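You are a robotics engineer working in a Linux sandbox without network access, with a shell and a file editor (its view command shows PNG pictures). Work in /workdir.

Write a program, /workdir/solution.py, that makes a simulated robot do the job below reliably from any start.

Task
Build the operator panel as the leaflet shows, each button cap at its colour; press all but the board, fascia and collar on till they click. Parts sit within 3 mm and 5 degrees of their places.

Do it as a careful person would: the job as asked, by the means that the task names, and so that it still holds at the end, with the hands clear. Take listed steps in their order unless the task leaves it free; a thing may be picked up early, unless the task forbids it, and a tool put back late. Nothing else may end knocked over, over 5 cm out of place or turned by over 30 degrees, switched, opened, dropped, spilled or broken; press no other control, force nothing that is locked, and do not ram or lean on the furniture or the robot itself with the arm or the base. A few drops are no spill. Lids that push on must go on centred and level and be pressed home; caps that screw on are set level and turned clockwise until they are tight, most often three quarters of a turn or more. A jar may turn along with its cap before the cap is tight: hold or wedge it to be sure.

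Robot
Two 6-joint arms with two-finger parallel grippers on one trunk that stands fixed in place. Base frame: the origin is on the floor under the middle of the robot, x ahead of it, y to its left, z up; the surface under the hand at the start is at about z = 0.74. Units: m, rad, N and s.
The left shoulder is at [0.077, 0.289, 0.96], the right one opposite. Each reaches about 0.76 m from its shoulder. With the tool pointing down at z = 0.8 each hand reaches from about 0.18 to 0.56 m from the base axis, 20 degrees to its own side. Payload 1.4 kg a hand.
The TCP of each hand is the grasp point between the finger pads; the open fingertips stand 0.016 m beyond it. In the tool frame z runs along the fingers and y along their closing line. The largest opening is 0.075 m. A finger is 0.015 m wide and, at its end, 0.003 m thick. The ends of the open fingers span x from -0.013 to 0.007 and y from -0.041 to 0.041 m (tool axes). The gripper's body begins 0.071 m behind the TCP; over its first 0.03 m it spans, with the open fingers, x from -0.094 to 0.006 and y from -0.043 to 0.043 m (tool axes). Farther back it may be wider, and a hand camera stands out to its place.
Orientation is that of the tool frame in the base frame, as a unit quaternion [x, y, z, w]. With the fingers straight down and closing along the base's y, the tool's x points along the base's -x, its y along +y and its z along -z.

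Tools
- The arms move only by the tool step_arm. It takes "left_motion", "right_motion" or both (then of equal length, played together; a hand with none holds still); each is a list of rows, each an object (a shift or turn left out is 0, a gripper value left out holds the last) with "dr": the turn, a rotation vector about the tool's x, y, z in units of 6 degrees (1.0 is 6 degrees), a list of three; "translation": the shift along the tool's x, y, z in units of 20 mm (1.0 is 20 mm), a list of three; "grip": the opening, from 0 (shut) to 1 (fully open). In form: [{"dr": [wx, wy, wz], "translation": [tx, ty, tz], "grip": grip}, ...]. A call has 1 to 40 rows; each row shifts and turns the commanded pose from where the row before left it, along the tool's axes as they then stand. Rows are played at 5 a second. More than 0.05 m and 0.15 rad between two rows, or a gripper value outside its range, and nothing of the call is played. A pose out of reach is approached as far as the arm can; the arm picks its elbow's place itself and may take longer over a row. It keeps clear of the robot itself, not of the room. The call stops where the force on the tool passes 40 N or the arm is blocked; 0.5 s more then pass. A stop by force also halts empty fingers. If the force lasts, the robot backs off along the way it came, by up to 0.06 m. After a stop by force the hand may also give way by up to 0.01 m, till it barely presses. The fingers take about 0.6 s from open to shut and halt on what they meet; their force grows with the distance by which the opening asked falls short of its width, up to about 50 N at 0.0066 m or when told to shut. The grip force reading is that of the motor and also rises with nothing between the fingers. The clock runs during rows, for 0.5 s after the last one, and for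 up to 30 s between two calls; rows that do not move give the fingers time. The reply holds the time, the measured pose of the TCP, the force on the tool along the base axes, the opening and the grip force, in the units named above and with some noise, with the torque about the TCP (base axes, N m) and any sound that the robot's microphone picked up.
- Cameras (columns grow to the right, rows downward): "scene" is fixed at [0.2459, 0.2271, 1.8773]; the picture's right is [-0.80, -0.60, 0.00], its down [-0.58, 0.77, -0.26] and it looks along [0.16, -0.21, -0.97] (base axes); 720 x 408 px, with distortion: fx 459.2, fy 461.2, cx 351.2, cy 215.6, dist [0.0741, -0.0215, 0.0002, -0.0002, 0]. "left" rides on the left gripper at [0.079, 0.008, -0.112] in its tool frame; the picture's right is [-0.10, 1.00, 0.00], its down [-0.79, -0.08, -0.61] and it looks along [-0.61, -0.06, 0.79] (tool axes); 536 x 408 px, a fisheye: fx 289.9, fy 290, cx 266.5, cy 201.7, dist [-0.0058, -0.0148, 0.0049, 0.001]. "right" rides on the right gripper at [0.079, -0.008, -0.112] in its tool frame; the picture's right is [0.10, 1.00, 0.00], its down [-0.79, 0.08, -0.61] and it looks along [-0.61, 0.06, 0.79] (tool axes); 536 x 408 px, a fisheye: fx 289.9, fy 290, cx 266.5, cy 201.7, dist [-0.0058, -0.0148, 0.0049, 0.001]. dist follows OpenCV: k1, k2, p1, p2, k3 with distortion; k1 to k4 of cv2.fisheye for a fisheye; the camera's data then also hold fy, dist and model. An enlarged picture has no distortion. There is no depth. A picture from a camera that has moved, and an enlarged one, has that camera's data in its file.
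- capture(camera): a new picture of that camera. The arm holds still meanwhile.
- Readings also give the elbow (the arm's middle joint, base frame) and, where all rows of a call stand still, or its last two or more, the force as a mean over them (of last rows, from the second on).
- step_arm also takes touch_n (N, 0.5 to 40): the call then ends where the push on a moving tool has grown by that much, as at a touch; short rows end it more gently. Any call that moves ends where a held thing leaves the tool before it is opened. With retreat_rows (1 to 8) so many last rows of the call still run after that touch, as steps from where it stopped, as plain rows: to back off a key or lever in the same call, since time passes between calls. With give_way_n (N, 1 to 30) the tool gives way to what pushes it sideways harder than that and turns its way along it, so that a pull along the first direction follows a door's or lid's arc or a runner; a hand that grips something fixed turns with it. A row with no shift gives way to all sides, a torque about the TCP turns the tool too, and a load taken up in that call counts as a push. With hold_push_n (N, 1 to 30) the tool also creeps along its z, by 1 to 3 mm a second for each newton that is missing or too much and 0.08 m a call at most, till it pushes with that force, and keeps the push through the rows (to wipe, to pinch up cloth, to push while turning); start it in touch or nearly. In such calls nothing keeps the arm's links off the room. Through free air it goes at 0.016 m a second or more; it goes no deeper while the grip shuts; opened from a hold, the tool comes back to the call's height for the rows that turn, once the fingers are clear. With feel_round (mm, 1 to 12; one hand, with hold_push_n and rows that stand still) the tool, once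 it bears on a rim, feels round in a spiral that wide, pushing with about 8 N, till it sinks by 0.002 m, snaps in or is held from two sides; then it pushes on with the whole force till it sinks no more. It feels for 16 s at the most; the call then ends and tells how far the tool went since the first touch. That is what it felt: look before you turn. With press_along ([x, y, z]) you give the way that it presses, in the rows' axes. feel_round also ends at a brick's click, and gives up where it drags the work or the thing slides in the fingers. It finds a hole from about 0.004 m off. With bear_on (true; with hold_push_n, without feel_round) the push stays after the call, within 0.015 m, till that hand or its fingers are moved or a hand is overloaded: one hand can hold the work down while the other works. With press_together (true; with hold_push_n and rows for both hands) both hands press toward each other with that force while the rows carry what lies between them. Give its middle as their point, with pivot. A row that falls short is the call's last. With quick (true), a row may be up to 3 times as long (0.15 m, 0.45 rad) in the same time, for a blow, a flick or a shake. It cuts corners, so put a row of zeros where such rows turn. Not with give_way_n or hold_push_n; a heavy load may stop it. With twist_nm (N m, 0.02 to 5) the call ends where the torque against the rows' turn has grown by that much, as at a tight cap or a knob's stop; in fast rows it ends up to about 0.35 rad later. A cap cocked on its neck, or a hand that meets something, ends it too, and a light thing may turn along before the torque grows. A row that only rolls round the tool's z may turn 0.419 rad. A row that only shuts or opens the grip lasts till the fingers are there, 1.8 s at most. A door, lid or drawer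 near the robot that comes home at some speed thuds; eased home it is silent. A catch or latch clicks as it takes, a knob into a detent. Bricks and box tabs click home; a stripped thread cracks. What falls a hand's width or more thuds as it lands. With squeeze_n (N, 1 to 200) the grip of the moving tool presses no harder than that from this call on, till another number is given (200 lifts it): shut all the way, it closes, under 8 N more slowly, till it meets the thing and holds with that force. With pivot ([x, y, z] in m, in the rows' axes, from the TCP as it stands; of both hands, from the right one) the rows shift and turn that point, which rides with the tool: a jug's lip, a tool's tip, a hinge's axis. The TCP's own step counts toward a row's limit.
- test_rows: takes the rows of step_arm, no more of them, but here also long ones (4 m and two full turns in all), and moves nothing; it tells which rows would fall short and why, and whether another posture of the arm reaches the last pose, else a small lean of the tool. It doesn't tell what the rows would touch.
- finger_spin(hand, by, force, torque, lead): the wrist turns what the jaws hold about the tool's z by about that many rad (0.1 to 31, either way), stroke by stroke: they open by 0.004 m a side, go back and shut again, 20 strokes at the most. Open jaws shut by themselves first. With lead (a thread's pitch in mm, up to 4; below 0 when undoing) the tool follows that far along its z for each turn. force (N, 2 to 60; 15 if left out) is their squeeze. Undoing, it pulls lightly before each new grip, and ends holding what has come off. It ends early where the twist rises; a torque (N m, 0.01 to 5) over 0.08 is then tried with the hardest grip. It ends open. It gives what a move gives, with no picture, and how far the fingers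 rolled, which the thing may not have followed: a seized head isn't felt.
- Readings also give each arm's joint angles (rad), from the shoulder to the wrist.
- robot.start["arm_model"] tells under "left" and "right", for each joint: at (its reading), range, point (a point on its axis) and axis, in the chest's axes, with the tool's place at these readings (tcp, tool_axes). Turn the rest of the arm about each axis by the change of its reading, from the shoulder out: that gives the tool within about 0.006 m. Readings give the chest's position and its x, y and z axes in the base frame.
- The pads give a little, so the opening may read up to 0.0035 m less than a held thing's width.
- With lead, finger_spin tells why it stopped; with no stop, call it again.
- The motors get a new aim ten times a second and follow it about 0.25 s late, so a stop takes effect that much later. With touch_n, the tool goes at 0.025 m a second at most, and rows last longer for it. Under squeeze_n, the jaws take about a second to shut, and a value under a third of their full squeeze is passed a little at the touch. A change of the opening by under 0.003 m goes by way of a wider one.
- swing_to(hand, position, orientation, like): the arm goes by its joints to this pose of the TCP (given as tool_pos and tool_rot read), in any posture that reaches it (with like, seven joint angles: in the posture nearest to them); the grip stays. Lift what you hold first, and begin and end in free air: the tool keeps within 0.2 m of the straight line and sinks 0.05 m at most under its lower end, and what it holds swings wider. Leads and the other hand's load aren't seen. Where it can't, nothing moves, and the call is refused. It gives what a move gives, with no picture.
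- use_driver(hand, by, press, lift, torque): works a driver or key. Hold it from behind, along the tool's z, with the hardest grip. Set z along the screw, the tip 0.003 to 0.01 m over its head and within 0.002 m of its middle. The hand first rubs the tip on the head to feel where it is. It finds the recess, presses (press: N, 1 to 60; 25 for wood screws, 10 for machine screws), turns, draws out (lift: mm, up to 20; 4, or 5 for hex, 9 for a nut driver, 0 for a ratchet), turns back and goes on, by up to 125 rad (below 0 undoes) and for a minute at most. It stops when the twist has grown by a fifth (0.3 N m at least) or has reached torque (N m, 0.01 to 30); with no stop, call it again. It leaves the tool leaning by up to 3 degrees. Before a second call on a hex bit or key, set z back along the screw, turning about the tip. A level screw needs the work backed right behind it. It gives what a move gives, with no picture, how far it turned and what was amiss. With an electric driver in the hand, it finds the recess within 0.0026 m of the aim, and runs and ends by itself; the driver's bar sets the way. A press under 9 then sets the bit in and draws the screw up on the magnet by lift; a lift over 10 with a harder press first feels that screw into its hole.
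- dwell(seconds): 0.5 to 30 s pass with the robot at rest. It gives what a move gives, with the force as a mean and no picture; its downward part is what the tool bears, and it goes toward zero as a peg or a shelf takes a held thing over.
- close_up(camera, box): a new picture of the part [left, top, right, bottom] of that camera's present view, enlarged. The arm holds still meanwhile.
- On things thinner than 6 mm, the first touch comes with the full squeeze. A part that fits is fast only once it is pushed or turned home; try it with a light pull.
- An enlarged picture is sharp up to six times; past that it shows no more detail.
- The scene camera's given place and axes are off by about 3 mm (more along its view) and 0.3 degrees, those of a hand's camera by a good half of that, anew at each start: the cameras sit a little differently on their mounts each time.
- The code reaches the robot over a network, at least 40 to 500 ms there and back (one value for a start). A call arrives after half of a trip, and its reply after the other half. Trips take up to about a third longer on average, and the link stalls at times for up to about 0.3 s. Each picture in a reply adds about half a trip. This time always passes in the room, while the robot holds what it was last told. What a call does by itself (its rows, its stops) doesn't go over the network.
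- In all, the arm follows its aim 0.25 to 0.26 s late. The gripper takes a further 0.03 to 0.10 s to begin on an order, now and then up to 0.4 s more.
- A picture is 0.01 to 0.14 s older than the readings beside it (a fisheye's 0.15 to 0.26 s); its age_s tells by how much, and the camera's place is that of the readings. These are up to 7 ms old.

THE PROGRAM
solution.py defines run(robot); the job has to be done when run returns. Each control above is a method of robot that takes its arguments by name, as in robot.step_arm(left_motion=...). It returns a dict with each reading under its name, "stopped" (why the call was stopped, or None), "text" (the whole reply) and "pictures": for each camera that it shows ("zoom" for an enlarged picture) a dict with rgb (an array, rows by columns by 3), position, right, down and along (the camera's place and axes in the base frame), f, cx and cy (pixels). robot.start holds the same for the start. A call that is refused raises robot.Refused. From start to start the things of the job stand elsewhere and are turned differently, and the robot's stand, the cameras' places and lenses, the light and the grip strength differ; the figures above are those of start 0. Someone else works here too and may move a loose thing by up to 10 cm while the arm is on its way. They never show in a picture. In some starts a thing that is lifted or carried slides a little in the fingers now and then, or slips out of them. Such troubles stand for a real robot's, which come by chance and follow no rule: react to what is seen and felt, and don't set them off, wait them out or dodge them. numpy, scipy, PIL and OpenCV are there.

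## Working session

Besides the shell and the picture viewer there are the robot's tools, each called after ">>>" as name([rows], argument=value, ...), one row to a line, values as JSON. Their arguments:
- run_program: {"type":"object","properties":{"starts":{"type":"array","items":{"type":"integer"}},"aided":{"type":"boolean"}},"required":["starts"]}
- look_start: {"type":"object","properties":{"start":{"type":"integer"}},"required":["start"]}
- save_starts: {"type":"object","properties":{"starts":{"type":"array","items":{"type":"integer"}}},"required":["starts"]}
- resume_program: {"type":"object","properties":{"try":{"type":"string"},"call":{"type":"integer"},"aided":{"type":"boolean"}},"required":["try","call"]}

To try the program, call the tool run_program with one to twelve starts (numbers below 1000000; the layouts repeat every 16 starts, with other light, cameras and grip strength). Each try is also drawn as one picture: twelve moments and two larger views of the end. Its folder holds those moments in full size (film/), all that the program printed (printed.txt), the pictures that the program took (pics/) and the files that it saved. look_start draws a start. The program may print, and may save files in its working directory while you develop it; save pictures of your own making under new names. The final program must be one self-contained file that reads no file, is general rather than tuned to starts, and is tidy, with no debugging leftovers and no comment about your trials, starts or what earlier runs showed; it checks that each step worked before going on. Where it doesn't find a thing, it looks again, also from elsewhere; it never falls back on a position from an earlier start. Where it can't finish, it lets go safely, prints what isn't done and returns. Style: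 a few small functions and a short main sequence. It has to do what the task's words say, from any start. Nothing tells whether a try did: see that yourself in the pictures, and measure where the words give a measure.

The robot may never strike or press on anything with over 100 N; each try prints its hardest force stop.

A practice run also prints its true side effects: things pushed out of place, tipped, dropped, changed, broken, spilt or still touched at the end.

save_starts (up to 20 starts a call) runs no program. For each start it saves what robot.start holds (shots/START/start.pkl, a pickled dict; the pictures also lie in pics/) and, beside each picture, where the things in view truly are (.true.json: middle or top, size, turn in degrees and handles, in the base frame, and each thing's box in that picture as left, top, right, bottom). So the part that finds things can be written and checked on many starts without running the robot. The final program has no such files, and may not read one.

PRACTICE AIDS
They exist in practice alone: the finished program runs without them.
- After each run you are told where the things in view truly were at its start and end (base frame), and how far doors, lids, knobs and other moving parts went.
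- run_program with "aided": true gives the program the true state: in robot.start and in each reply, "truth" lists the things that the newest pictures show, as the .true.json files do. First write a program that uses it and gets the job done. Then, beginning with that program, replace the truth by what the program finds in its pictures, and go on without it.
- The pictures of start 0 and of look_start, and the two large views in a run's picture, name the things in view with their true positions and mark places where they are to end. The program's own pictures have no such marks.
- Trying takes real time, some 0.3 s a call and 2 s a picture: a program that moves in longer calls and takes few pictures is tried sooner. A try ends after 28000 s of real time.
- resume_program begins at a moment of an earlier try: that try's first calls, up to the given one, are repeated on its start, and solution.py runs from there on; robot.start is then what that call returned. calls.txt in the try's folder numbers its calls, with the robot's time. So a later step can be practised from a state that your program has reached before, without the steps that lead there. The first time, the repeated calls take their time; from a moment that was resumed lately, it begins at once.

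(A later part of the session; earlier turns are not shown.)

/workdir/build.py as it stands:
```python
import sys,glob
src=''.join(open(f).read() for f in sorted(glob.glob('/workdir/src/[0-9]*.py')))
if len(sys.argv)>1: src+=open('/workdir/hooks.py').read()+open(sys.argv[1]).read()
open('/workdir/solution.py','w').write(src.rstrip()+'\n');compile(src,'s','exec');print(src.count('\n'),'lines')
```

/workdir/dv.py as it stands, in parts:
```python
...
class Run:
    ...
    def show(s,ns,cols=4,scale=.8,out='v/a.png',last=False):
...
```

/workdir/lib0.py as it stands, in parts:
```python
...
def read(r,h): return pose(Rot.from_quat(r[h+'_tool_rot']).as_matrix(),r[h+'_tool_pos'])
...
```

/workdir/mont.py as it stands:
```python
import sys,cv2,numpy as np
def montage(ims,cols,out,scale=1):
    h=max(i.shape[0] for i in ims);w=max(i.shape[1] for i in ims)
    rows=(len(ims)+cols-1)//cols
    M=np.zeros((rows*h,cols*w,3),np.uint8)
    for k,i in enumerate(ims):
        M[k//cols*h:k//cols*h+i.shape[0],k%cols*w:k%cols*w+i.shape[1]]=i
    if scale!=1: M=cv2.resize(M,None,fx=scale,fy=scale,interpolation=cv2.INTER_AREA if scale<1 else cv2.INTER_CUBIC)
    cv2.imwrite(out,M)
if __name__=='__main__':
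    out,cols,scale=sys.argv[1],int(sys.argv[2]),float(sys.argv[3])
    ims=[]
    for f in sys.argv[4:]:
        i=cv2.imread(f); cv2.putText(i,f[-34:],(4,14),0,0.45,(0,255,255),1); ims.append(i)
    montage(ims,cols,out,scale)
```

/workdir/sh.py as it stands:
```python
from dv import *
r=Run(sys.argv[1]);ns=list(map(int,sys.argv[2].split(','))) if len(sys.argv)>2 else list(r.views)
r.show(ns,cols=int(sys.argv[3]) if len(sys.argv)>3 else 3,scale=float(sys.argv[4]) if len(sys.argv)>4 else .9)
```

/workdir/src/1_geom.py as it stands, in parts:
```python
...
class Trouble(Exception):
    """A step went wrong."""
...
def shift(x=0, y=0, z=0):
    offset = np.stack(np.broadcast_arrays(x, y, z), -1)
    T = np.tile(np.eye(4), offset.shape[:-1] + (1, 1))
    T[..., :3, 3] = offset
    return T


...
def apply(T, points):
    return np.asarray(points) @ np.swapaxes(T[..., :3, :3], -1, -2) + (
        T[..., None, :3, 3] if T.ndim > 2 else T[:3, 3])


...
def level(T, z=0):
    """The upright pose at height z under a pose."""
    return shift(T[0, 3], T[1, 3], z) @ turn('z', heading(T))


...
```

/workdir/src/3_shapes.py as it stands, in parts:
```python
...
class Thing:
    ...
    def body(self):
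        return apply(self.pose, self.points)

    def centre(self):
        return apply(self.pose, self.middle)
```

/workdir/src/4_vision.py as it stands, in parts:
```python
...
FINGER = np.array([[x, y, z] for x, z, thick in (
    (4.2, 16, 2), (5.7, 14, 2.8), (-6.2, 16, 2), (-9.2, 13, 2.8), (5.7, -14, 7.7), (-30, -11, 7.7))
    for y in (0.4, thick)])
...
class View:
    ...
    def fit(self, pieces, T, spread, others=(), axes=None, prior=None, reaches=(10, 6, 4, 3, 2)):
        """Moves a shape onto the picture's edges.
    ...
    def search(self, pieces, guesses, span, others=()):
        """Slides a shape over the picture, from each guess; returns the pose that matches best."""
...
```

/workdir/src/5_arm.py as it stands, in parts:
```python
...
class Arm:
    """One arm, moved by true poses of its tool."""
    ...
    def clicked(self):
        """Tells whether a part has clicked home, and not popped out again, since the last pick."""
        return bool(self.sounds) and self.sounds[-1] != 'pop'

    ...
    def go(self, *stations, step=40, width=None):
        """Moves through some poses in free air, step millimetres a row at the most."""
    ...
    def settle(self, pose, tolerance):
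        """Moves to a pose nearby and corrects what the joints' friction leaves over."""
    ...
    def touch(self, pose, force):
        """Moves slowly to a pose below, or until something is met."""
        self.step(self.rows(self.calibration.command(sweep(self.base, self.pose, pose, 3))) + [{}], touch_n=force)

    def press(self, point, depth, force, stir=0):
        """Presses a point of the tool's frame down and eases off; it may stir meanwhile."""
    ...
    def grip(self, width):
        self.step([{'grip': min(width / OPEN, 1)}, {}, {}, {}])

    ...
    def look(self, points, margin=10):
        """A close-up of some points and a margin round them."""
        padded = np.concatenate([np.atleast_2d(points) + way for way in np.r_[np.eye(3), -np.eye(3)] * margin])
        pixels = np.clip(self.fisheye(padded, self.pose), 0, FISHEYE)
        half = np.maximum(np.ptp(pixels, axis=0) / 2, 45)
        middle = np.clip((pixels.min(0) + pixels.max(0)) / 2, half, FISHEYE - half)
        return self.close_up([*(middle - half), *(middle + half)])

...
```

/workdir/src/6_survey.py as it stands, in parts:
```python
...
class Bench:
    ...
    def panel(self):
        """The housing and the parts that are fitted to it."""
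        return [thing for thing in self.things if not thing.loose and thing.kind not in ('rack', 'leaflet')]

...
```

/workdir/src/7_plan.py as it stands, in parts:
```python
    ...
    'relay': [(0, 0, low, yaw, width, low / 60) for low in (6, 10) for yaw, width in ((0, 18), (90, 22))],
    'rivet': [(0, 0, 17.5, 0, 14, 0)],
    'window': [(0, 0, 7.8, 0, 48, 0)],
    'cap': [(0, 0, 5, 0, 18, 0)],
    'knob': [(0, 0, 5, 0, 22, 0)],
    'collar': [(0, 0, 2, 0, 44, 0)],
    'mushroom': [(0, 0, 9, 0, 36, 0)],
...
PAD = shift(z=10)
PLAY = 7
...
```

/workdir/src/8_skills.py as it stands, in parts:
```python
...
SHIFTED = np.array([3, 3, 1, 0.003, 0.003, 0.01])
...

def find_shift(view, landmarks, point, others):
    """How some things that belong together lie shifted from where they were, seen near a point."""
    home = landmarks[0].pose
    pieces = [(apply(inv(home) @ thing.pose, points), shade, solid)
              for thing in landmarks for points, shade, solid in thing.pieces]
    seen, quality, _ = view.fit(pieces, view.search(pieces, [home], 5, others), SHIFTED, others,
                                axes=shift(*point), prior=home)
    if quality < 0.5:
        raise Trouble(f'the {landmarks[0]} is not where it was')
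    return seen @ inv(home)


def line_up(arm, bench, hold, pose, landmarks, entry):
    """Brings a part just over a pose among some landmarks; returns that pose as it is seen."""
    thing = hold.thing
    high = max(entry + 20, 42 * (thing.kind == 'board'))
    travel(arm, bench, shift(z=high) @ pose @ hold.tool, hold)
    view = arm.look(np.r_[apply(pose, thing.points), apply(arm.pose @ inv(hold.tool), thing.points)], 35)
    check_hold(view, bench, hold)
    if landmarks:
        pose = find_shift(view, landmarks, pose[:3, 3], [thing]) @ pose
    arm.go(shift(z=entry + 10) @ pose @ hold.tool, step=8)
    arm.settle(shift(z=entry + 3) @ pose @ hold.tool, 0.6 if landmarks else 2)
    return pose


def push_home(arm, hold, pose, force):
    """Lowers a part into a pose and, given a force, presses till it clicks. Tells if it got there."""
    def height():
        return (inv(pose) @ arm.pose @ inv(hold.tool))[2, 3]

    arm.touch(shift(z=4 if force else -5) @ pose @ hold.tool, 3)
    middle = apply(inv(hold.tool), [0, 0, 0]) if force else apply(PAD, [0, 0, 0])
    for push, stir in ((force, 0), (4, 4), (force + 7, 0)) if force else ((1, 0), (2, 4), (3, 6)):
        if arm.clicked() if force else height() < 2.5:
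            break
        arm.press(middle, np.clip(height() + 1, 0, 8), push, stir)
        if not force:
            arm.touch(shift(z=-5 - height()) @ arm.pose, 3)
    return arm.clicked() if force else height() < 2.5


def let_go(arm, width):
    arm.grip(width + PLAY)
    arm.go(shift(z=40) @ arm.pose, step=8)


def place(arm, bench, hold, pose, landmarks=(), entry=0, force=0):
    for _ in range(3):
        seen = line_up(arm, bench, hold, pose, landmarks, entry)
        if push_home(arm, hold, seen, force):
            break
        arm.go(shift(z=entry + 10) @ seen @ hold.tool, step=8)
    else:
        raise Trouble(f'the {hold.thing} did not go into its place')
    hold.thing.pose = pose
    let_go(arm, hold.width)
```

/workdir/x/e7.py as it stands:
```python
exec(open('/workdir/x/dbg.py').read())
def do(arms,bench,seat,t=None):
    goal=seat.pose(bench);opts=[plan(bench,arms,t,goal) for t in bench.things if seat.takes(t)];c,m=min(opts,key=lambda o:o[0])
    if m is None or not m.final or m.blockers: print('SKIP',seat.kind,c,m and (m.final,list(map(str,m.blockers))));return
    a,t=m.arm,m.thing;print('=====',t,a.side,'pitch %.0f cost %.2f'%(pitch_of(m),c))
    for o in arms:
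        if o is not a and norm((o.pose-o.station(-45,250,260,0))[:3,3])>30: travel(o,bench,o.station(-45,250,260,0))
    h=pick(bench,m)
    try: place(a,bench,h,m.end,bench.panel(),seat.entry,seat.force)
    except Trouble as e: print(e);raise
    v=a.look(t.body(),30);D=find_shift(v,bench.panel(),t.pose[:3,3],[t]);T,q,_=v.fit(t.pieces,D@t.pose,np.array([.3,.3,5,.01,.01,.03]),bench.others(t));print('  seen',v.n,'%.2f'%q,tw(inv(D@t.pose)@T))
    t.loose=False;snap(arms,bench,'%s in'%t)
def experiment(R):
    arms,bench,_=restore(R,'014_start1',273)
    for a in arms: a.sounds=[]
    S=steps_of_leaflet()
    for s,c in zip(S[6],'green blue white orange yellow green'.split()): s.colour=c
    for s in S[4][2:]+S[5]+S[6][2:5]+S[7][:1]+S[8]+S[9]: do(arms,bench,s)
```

```bash
cd /workdir && python - <<'E'
from dv import *
r=Run('016_start1');r.show([282,293,302],3,.9)
for n,name,k,rep in r.calls:
    if n>=287 and name=='step_arm': print(n,rep['t'],rep['left_tool_pos'],rep['left_width'],[l for l in rep['text'].split('\n') if not l.startswith(('right','chest','left','t:'))],[k for k in rep if not k.startswith(('right','chest','left'))][2:])
E
ls runs/016_start1/film
```

```text
287 417.6 [0.3501, 0.0416, 0.8124] 0.0122 [] ['t']
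288 422.4 [0.3486, 0.0415, 0.8053] 0.0122 [] ['t']
289 430.9 [0.3488, 0.0416, 0.8054] 0.0122 [] ['t']
290 435.6 [0.3491, 0.0416, 0.8057] 0.0122 [] ['t']
291 437.5 [0.3468, 0.044, 0.8246] 0.0122 [] ['t']
292 439.7 [0.3483, 0.0426, 0.8475] 0.0122 [] ['t']
294 441.9 [0.3459, 0.0443, 0.8306] 0.0122 [] ['t']
295 443.2 [0.3451, 0.0436, 0.8243] 0.0122 [] ['t']
296 445.1 [0.3458, 0.0423, 0.8122] 0.0122 [] ['t']
297 449.9 [0.3459, 0.0426, 0.8053] 0.0122 [] ['t']
298 458.4 [0.3463, 0.0429, 0.8054] 0.0122 [] ['t']
299 463.1 [0.3461, 0.0423, 0.8056] 0.0122 [] ['t']
300 465.1 [0.344, 0.0447, 0.8246] 0.0122 [] ['t']
301 467.2 [0.3477, 0.0411, 0.8483] 0.0122 [] ['t']
303 469.4 [0.3431, 0.0458, 0.8304] 0.0122 [] ['t']
304 470.7 [0.3432, 0.0457, 0.8245] 0.0122 [] ['t']
305 472.6 [0.3434, 0.0455, 0.811] 0.0122 [] ['t']
306 477.4 [0.3434, 0.0449, 0.8055] 0.0122 [] ['t']
307 485.9 [0.3431, 0.0445, 0.8054] 0.0122 [] ['t']
308 490.6 [0.3434, 0.0449, 0.8053] 0.0122 [] ['t']
309 492.6 [0.3407, 0.0478, 0.8237] 0.0122 [] ['t']
00_358s.png
01_380s.png
02_380s.png
03_401s.png
04_401s.png
05_422s.png
06_422s.png
07_445s.png
08_445s.png
09_469s.png
10_469s.png
11_493s.png
```

View /workdir/v/a.png

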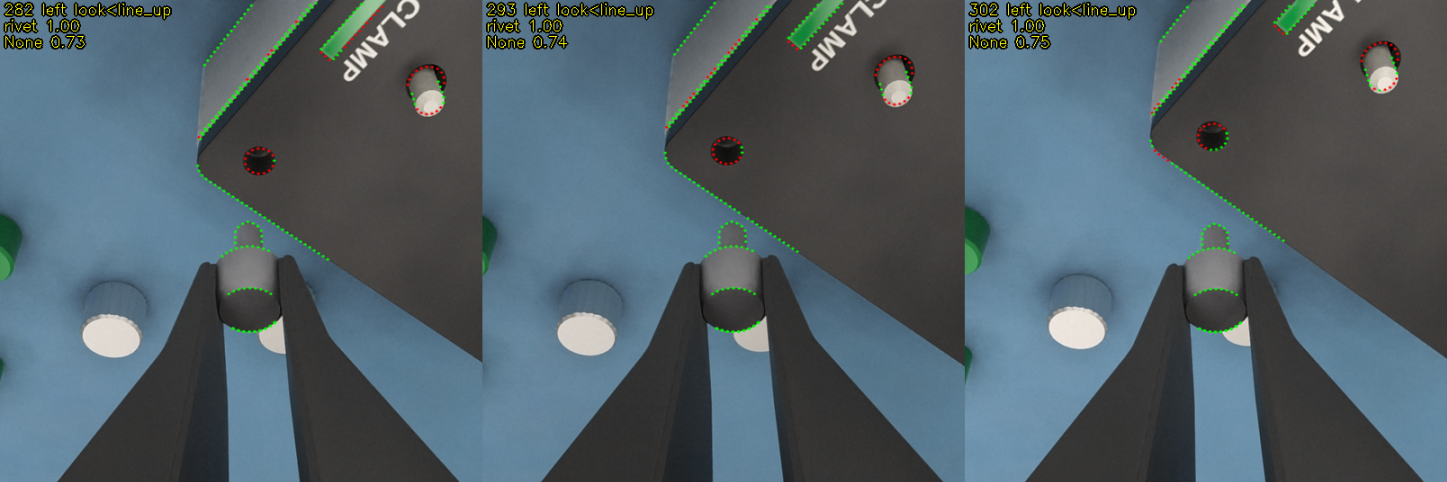

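```bash
cd /workdir && python - <<'E'
p='/workdir/src/7_plan.py';s=open(p).read()
s=s.replace("(0, 0, 17.5, 0, 14, 0)","(0, 0, 19.3, 0, 14, 0)").replace("(0, 0, 7.8, 0, 48, 0)","(0, 0, 9, 0, 48, 0)").replace("(0, 0, 2, 0, 44, 0)","(0, 0, 2.8, 0, 44, 0)")
open(p,'w').write(s)
p='/workdir/src/8_skills.py';s=open(p).read()
a=s.index("def find_shift(");b=s.index("def line_up(")
s=s[:a]+'''def find_shift(view, landmarks, point, others):
    """How some things that belong together lie shifted from where they were, seen near a point.

    Their poses take up the level part of that shift.
    """
    home = landmarks[0].pose
    pieces = [(apply(inv(home) @ thing.pose, points), shade, solid)
              for thing in landmarks for points, shade, solid in thing.pieces]
    seen, quality, _ = view.fit(pieces, view.search(pieces, [home], 8, others), SHIFTED, others,
                                axes=shift(*point), prior=home)
    if quality < 0.5:
        raise Trouble(f'the {landmarks[0].kind} is not where it was')
    for thing in landmarks:
        thing.pose = level(seen) @ inv(home) @ thing.pose
    return seen @ inv(home)


'''+s[b:]
a=s.index("def push_home(")
s=s[:a]+'''def push_home(arm, hold, pose, force):
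    """Lowers a part into a pose, with some force if it has to click. Tells if it got there."""
    def height():
        return (inv(pose) @ arm.pose @ inv(hold.tool))[2, 3]

    def home():
        return arm.clicked() or height() < 2.5

    arm.touch(shift(z=4 if force else -5) @ pose @ hold.tool, 3)
    point = apply(inv(hold.tool) if force else PAD, [0, 0, 0])
    if force:
        arm.press(point, np.clip(height() + 1, 0, 8), force)
    for push, stir in ((3, 4), (force + 7, 0)) if force else ((1, 0), (2, 4), (3, 6)):
        if not home():
            arm.press(point, np.clip(height() + 1, 0, 8), push, stir)
            if not force:
                arm.touch(shift(z=-5 - height()) @ arm.pose, 3)
    return home()


def let_go(arm, width):
    arm.grip(width + PLAY)
    arm.go(shift(z=40) @ arm.pose, step=8)


def thumb(arm, bench, thing, tool, force):
    """Presses a part home from above with the fingertips; tool is the grasp that brought it."""
    width = 0 if thing.round else thing.size[1] - 9
    tip = min(FINGER * [1, 0, 1], key=lambda point: apply(tool, point)[2])
    on_top = shift(*([0, 0, thing.size[2]] - apply(tool, tip))) @ tool
    arm.go(shift(z=25) @ thing.pose @ on_top, step=8, width=width)
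    view = arm.look(thing.body(), 35)
    expected = thing.pose
    pose = find_shift(view, bench.panel(), thing.centre(), [thing]) @ expected
    arm.settle(shift(z=7) @ pose @ on_top, 1)
    arm.touch(shift(z=-4) @ pose @ on_top, 2)
    for push in (force, force + 7):
        if not arm.clicked():
            arm.press(tip, 2, push)
    arm.go(shift(z=35) @ arm.pose, step=8)


def place(arm, bench, hold, pose, landmarks=(), entry=0, force=0):
    """Puts a held part into a pose among some landmarks and lets it go."""
    thing, anchor = hold.thing, copy(landmarks[0].pose) if landmarks else None
    offset = inv(anchor) @ pose if landmarks else None
    for _ in range(3):
        seen = line_up(arm, bench, hold, pose, landmarks, entry)
        pose = landmarks[0].pose @ offset if landmarks else pose
        if push_home(arm, hold, seen, force):
            break
        arm.go(shift(z=entry + 10) @ seen @ hold.tool, step=8)
    else:
        raise Trouble(f'the {thing} did not go into its place')
    thing.pose = pose
    let_go(arm, hold.width)
    if force and not arm.clicked():
        thumb(arm, bench, thing, hold.tool, force)
'''
open(p,'w').write(s)
E
python build.py x/e7.py
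```

```text
1403 lines
```

>>> resume_program(try="014_start1", call=273)

```text
start 1: the program ran to its end; ended at 765 s after 189 calls; force stops 0; side effects: none; picture: runs/017_start1/film.png
truly, at the start (base frame, m): green circuit board middle [0.522, 0.46, 0.767], turned -92.0 degrees; black fascia middle [0.473, -0.214, 0.747], turned -89.0 degrees; yellow collar middle [0.246, -0.122, 0.744], turned 31.0 degrees; orange relay middle [0.422, 0.5, 0.749], turned -80.0 degrees; orange relay middle [0.558, 0.231, 0.749], turned -174.0 degrees; blue screen middle [0.363, 0.333, 0.747], turned -137.0 degrees; grey push rivet middle [0.209, 0.51, 0.753], turned 63.0 degrees; grey push rivet middle [0.305, 0.05, 0.753], turned -36.0 degrees; grey push rivet middle [0.295, 0.28, 0.753], turned 141.0 degrees; grey push rivet middle [0.22, -0.046, 0.753], turned 40.0 degrees; white glass window middle [0.234, 0.363, 0.747], turned 23.0 degrees; green button cap middle [0.345, -0.123, 0.748], turned -157.0 degrees; blue button cap middle [0.268, -0.301, 0.748], turned 11.0 degrees; white button cap middle [0.224, 0.011, 0.748], turned 4.0 degrees; orange button cap middle [0.304, -0.106, 0.748], turned 117.0 degrees; yellow button cap middle [0.347, -0.307, 0.748], turned 36.0 degrees
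truly, at the end (base frame, m): green circuit board middle [0.415, 0.15, 0.779], turned -90.0 degrees; black fascia middle [0.415, 0.15, 0.781], turned -90.0 degrees; yellow collar middle [0.433, 0.076, 0.792], turned 75.0 degrees; blue screen middle [0.437, 0.162, 0.77], turned 90.0 degrees; grey push rivet middle [0.209, 0.51, 0.753], turned 63.0 degrees; grey push rivet middle [0.305, 0.05, 0.753], turned -36.0 degrees; grey push rivet middle [0.352, 0.258, 0.786], turned 135.0 degrees; grey push rivet middle [0.352, 0.042, 0.786], turned 62.0 degrees; white glass window middle [0.437, 0.162, 0.79], turned -90.0 degrees; green button cap middle [0.345, -0.123, 0.748], turned -157.0 degrees; blue button cap middle [0.268, -0.301, 0.748], turned 11.0 degrees; white button cap middle [0.368, 0.164, 0.797], turned 50.0 degrees; orange button cap middle [0.368, 0.136, 0.797], turned 133.0 degrees; yellow button cap middle [0.368, 0.108, 0.797], turned 96.0 degrees; green button cap middle [0.321, -0.059, 0.748], turned -57.0 degrees; silver knob middle [0.446, 0.235, 0.798], turned 72.0 degrees
, 15.0] [ 2.58  2.1  11.11 -0.13  0.24  0.1 ] [-1.6, -0.6, 1.3] heard: snap
  shift 396 q0.55 [ 0.65 -0.18  0.04] [ 0.   -0.09 -0.11]
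  seen 396 0.95 [-0.26 -0.41  0.61  0.26 -0.09  0.08]
@396 yellow cap in
===== knob left pitch 10 cost 0.00
  sight knob 399 q0.94 [1.51 0.91 0.85 0.  ]
  sight knob 405 q0.96 [1.85 0.08 1.45 0.  ]
  picked w20.8 [-0.55  0.81 -0.3 ]
  hold 411 q0.95 [-0.34 -0.03 -0.47  0.04 -0.08 -0.01]
  shift 411 q0.94 [-1.4  0.7  0.1] [-0.04 -0.03  0.42]
  lined [-0.35  0.3  11.55  0.01  0.2  -0.02]
    415 touch [3.0] [ 0.21  0.19  4.48 -0.01 -0.04 -0.03] [0.5, -0.4, 0.5] 
    416 press [5.5, 8.0] [ 0.06 -1.02  0.31 -0.   -0.16 -0.14] [1.2, 0.5, 0.9] heard: snap
  let go ['snap']
  shift 419 q0.88 [ 0.3  -0.23  0.47] [-0.03 -0.02 -0.28]
  seen 419 0.97 [-0.25  0.03  0.42 -0.05 -0.26  0.1 ]
@419 knob in
===== collar left pitch 9 cost 0.00
  sight collar 421 q0.94 [ 1.79  2.25  1.46 -0.  ]
  sight collar 424 q0.93 [1.79 2.58 1.28 0.  ]
  picked w41.3 [-1.45  0.65 -0.26]
  hold 429 q0.73 [-0.98 -0.03 -0.43  0.07 -0.38 -0.01]
  shift 429 q0.93 [0.36 0.61 0.29] [-0.02  0.01  0.15]
  lined [-0.42  0.27 20.92 -0.15  0.09  0.01]
    433 touch [3.0] [ 0.74 -0.14  0.3  -0.02  0.17  0.01] [0.2, 0.3, 0.0] stopped in row 10 (left hand):
  let go []
  shift 436 q0.86 [ 0.26 -0.44  0.55] [-0.01 -0.03  0.03]
  seen 436 0.93 [-0.06 -0.35  0.79  0.06 -0.39 -0.19]
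@436 collar in
===== mushroom left pitch 25 cost 0.04
  sight mushroom 438 q0.98 [0.87 2.44 0.25 0.  ]
  sight mushroom 441 q0.96 [1.55 1.99 0.22 0.  ]
  picked w34.2 [1.02 1.48 0.14]
  hold 446 q0.95 [-0.07 -0.03 -0.04  0.02 -0.05 -0.01]
  shift 446 q0.81 [-0.9   1.35  1.54] [-0.05  0.    0.25]
  lined [ 0.1   0.31 14.39 -0.19 -0.22  0.29]
    449 touch [3.0] [-0.34 -0.35  6.94  0.01 -0.04  0.08] [-0.5, -0.3, 0.1] stopped in row 4 (left hand): 
    450 press [7.9, 8.0] [ 1.05  0.17  2.78 -0.06 -0.25  0.2 ] [-0.4, 0.3, 2.2] 
    451 press [3.8, 3.0, 4.0] [ 1.44  0.34  2.07 -0.15 -0.23  0.07] [-1.8, 0.6, 4.0] 
  let go []
  shift 455 q0.95 [-0.46 -0.4   0.8 ] [ 0.05  0.   -0.87]
    458 touch [2.0] [ 0.69 -0.4  18.06  0.38  0.11 -0.92] [0.7, 0.3, 0.4] stopped in row 3 (left hand): 
    459 press [2.0, 8.0] [ 0.49 -0.03 17.54  0.34  0.35 -1.07] [0.3, -0.2, -0.3] 
    460 press [2.0, 15.0] [-2.67  0.92 14.99  0.78  0.84 -1.01] [-0.3, 1.4, 1.1] 
  shift 462 q0.96 [-0.82 -0.84  1.37] [-0.03  0.01  0.31]
  seen 462 0.45 [ 0.01  0.14  1.59 -0.08 -0.06 -0.  ]
@462 mushroom in
calls 462 real 573 wait 563
```

```bash
cd /workdir && head -c -1500 runs/017_start1/printed.txt | cut -c1-140
```

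```text
===== rivet left pitch 9 cost 0.00
  sight rivet 275 q0.98 [3.03 0.1  0.05 0.  ]
  sight rivet 279 q0.94 [4.05 0.81 0.19 0.  ]
  picked w12.2 [0.01 1.34 0.09]
  hold 288 q1.00 [-0.96 -0.08 -0.41 -0.11  0.21  0.02]
  shift 288 q0.77 [ 1.31 -0.47 -0.49] [-0.   -0.01  0.08]
  lined [-0.13 -0.58 16.79 -0.13 -0.01 -0.08]
    291 touch [3.0] [ 1.39 -1.44  7.42 -0.31 -0.19 -0.08] [0.5, -0.8, 0.5] 
    292 press [8.0, 6.0] [ 1.41 -0.44 -1.1  -0.11 -0.27 -0.06] [0.0, -0.6, 2.2] heard: snap
  let go ['snap']
  shift 295 q0.97 [0.5  0.49 0.09] [-0.07 -0.09  0.19]
  seen 295 0.94 [ 0.06 -0.48 -0.57  0.48  0.02  0.17]
@295 rivet in
===== rivet left pitch 9 cost 0.00
  sight rivet 297 q0.97 [ 2.88  0.11 -0.12 -0.  ]
  sight rivet 300 q0.95 [ 3.95 -0.17 -0.37 -0.  ]
  picked w12.5 [ 0.54  0.14 -0.06]
  hold 306 q0.92 [-0.31 -0.07 -0.   -0.07  0.06  0.  ]
  shift 306 q0.68 [-0.59 -0.76  0.09] [-0.02 -0.05 -0.3 ]
  lined [-0.42  0.37 17.5   0.09 -0.13  0.07]
    309 touch [3.0] [ 0.39  0.26  4.4   0.1  -0.04 -0.05] [-0.9, -0.2, -0.2] 
    310 press [5.4, 6.0] [ 1.09 -0.48 -2.08 -0.11 -0.27 -0.42] [-0.1, -0.1, 1.4] heard: snap
  let go ['snap']
  shift 313 q0.71 [ 0.45 -0.26 -0.45] [ 0.07 -0.01  0.03]
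  seen 313 0.87 [-0.12 -0.07 -0.89  0.06 -0.2   0.01]
@313 rivet in
===== window left pitch 10 cost inf
  sight window 315 q0.99 [ 2.33 -0.72  0.97  0.02]
  sight window 318 q0.99 [ 2.57 -0.2   0.94  0.01]
  picked w47.0 [ 0.32 -0.72 -0.01]
  hold 323 q0.98 [ 0.43 -0.01 -0.56  0.03 -0.05  0.19]
  shift 323 q0.85 [-0.37  0.29  0.19] [-0.    0.   -0.02]
  lined [-1.04  0.54  7.83  0.09  0.13  0.1 ]
    330 touch [3.0] [ 1.15 -0.26  7.51 -0.13 -0.12  0.08] [0.3, -0.3, 0.2] 
    331 press [8.0, 8.0] [ 1.4   1.25  1.16 -0.13 -0.29  0.15] [-0.1, -0.7, -2.2] heard: snap
  let go ['snap']
  shift 334 q0.74 [-0.15  0.36  0.74] [-0.01  0.03  0.09]
  seen 334 1.00 [ 0.14 -0.07  0.33  0.16  0.04 -0.01]
@334 window in
===== white cap left pitch 10 cost 0.01
  sight white cap 336 q0.98 [3.01 1.   1.49 0.  ]
  sight white cap 339 q0.93 [3.53 0.76 1.7  0.  ]
  picked w16.6 [ 0.67 -0.34 -0.04]
  hold 345 q0.86 [ 0.64 -0.01 -0.05  0.09 -0.31 -0.03]
  shift 345 q0.78 [0.29 0.17 0.58] [ 0.   -0.08  0.18]
  lined [-0.51  0.24 11.49  0.22  0.03 -0.05]
    349 touch [3.0] [ 1.3  -0.04  5.63  0.09 -0.41  0.3 ] [0.3, -0.6, -0.7] 
    350 press [6.6, 8.0] [ 0.17 -0.39 -0.26 -0.11 -0.26  0.28] [0.7, -1.3, 0.5] heard: snap
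  let go ['snap']
  shift 353 q0.75 [0.42 0.07 0.97] [ 0.   -0.14  0.08]
  seen 353 0.82 [-0.25 -0.05  0.04 -0.12  0.03  0.05]
@353 white cap in
===== orange cap right pitch 15 cost 0.00
  sight orange cap 356 q0.96 [-0.45 -0.38  0.32  0.  ]
  sight orange cap 358 q0.97 [-0.68 -0.59  0.06  0.  ]
  picked w16.6 [-0.67 -0.07  0.01]
  hold 363 q1.00 [-0.28 -0.03 -0.11 -0.01 -0.37  0.  ]
  shift 363 q0.74 [-1.93  1.34  0.2 ] [-0.   -0.02 -0.19]
  lined [ 0.08  0.42 14.   -0.03  0.03 -0.06]
    366 touch [3.0] [-0.49 -0.3  10.53 -0.2   0.34 -0.19] [-0.3, 0.3, -0.4] stopped in row 3 (right hand):
    367 press [8.0, 8.0] [ 0.26  0.09  0.6  -0.21 -0.06 -0.33] [-0.2, -0.1, -1.7] heard: snap
  let go ['snap']
  shift 370 q0.52 [ 0.23 -0.45  0.29] [ 0.   -0.09 -0.11]
  seen 370 0.96 [-0.14  0.06  0.59  0.18 -0.16 -0.13]
@370 orange cap in
===== yellow cap right pitch 10 cost 0.00
  sight yellow cap 372 q0.96 [ 1.09 -1.04  0.71  0.  ]
  sight yellow cap 374 q0.97 [ 0.91 -1.01  0.65 -0.  ]
  picked w16.6 [0.41 0.1  0.04]
  hold 379 q1.00 [ 0.08 -0.01 -0.07 -0.06 -0.14  0.01]
  shift 379 q0.65 [-0.02 -0.12  0.27] [ 0.02 -0.07 -0.07]
  lined [-0.56 -0.24 11.04  0.03  0.19  0.11]
    385 touch [3.0] [-0.83 -0.3  10.04 -0.07  0.13  0.1 ] [-0.1, 1.8, -0.3] stopped in row 2 (right hand):
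    386 press [8.0, 8.0] [-0.26  0.45  2.42  0.12 -0.12 -0.52] [-0.2, -1.4, 0.8] 
  let go []
  shift 390 q0.58 [ 0.2  -0.56 -0.26] [-0.   -0.05 -0.01]
    392 touch [2.0] [ 1.6   1.85 14.02 -0.22  0.18 -0.  ] [-1.0, -0.9, -0.3] stopped in row 3 (right hand):
    393 press [2.0, 8.0] [ 1.36  1.49 11.54 -0.35  0.37  0.1 ] [-0.2, -0.7, 0.4] 
    394 press [2.0, 15.0] [ 2.58  2.1  11.11 -0.13  0.24  0.1 ] [-1.6, -0.6, 1.3] heard: snap
  shift 396 q0.55 [ 0.65 -0.18  0.04] [ 0.   -0.09 -0.11]
  seen 396 0.95 [-0.26 -0.41  0.61  0.26 -0.09  0.08]
@396 yellow cap in
===== knob left pitch 10 cost 0.00
  sight knob 399 q0.94 [1.51 0.91 0.85 0.  ]
  sight knob 405 q0.96 [1.85 0.08 1.45 0.  ]
  picked w20.8 [-0.55  0.81 -0.3 ]
  hold 411 q0.95 [-0.34 -0.03 -0.47  0.04 -0.08 -0.01]
  shift 411 q0.94 [-1.4  0.7  0.1] [-0.04 -0.03  0.42]
  lined [-0.35  0.3  11.55  0.01  0.2  -0.02]
    415 touch [3.0] [ 0.21  0.19  4.48 -0.01 -0.04 -0.03] [0.5, -0.4, 0.5] 
    416 press [5.5, 8.0] [ 0.06 -1.02  0.31 -0.   -0.16 -0.14] [1.2, 0.5, 0.9] heard: snap
  let go ['snap']
  shift 419 q0.88 [ 0.3  -0.23  0.47] [-0.03 -0.02 -0.28]
  seen 419 0.97 [-0.25  0.03  0.42 -0.05 -0.26  0.1 ]
@419 knob in
===== collar left pitch 9 cost 0.00
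  sight collar 421 q0.94 [ 1.79  2.25  1.46 -0.  ]
  sight collar 424 q0.93 [1.79 2.58 1.28 0.  ]
  picked w41.3 [-1.45  0.65 -0.26
```

```bash
cd /workdir
python sh.py 017_start1 438,441,446,455,462,390 3 .9
```

```text
(no output)
```

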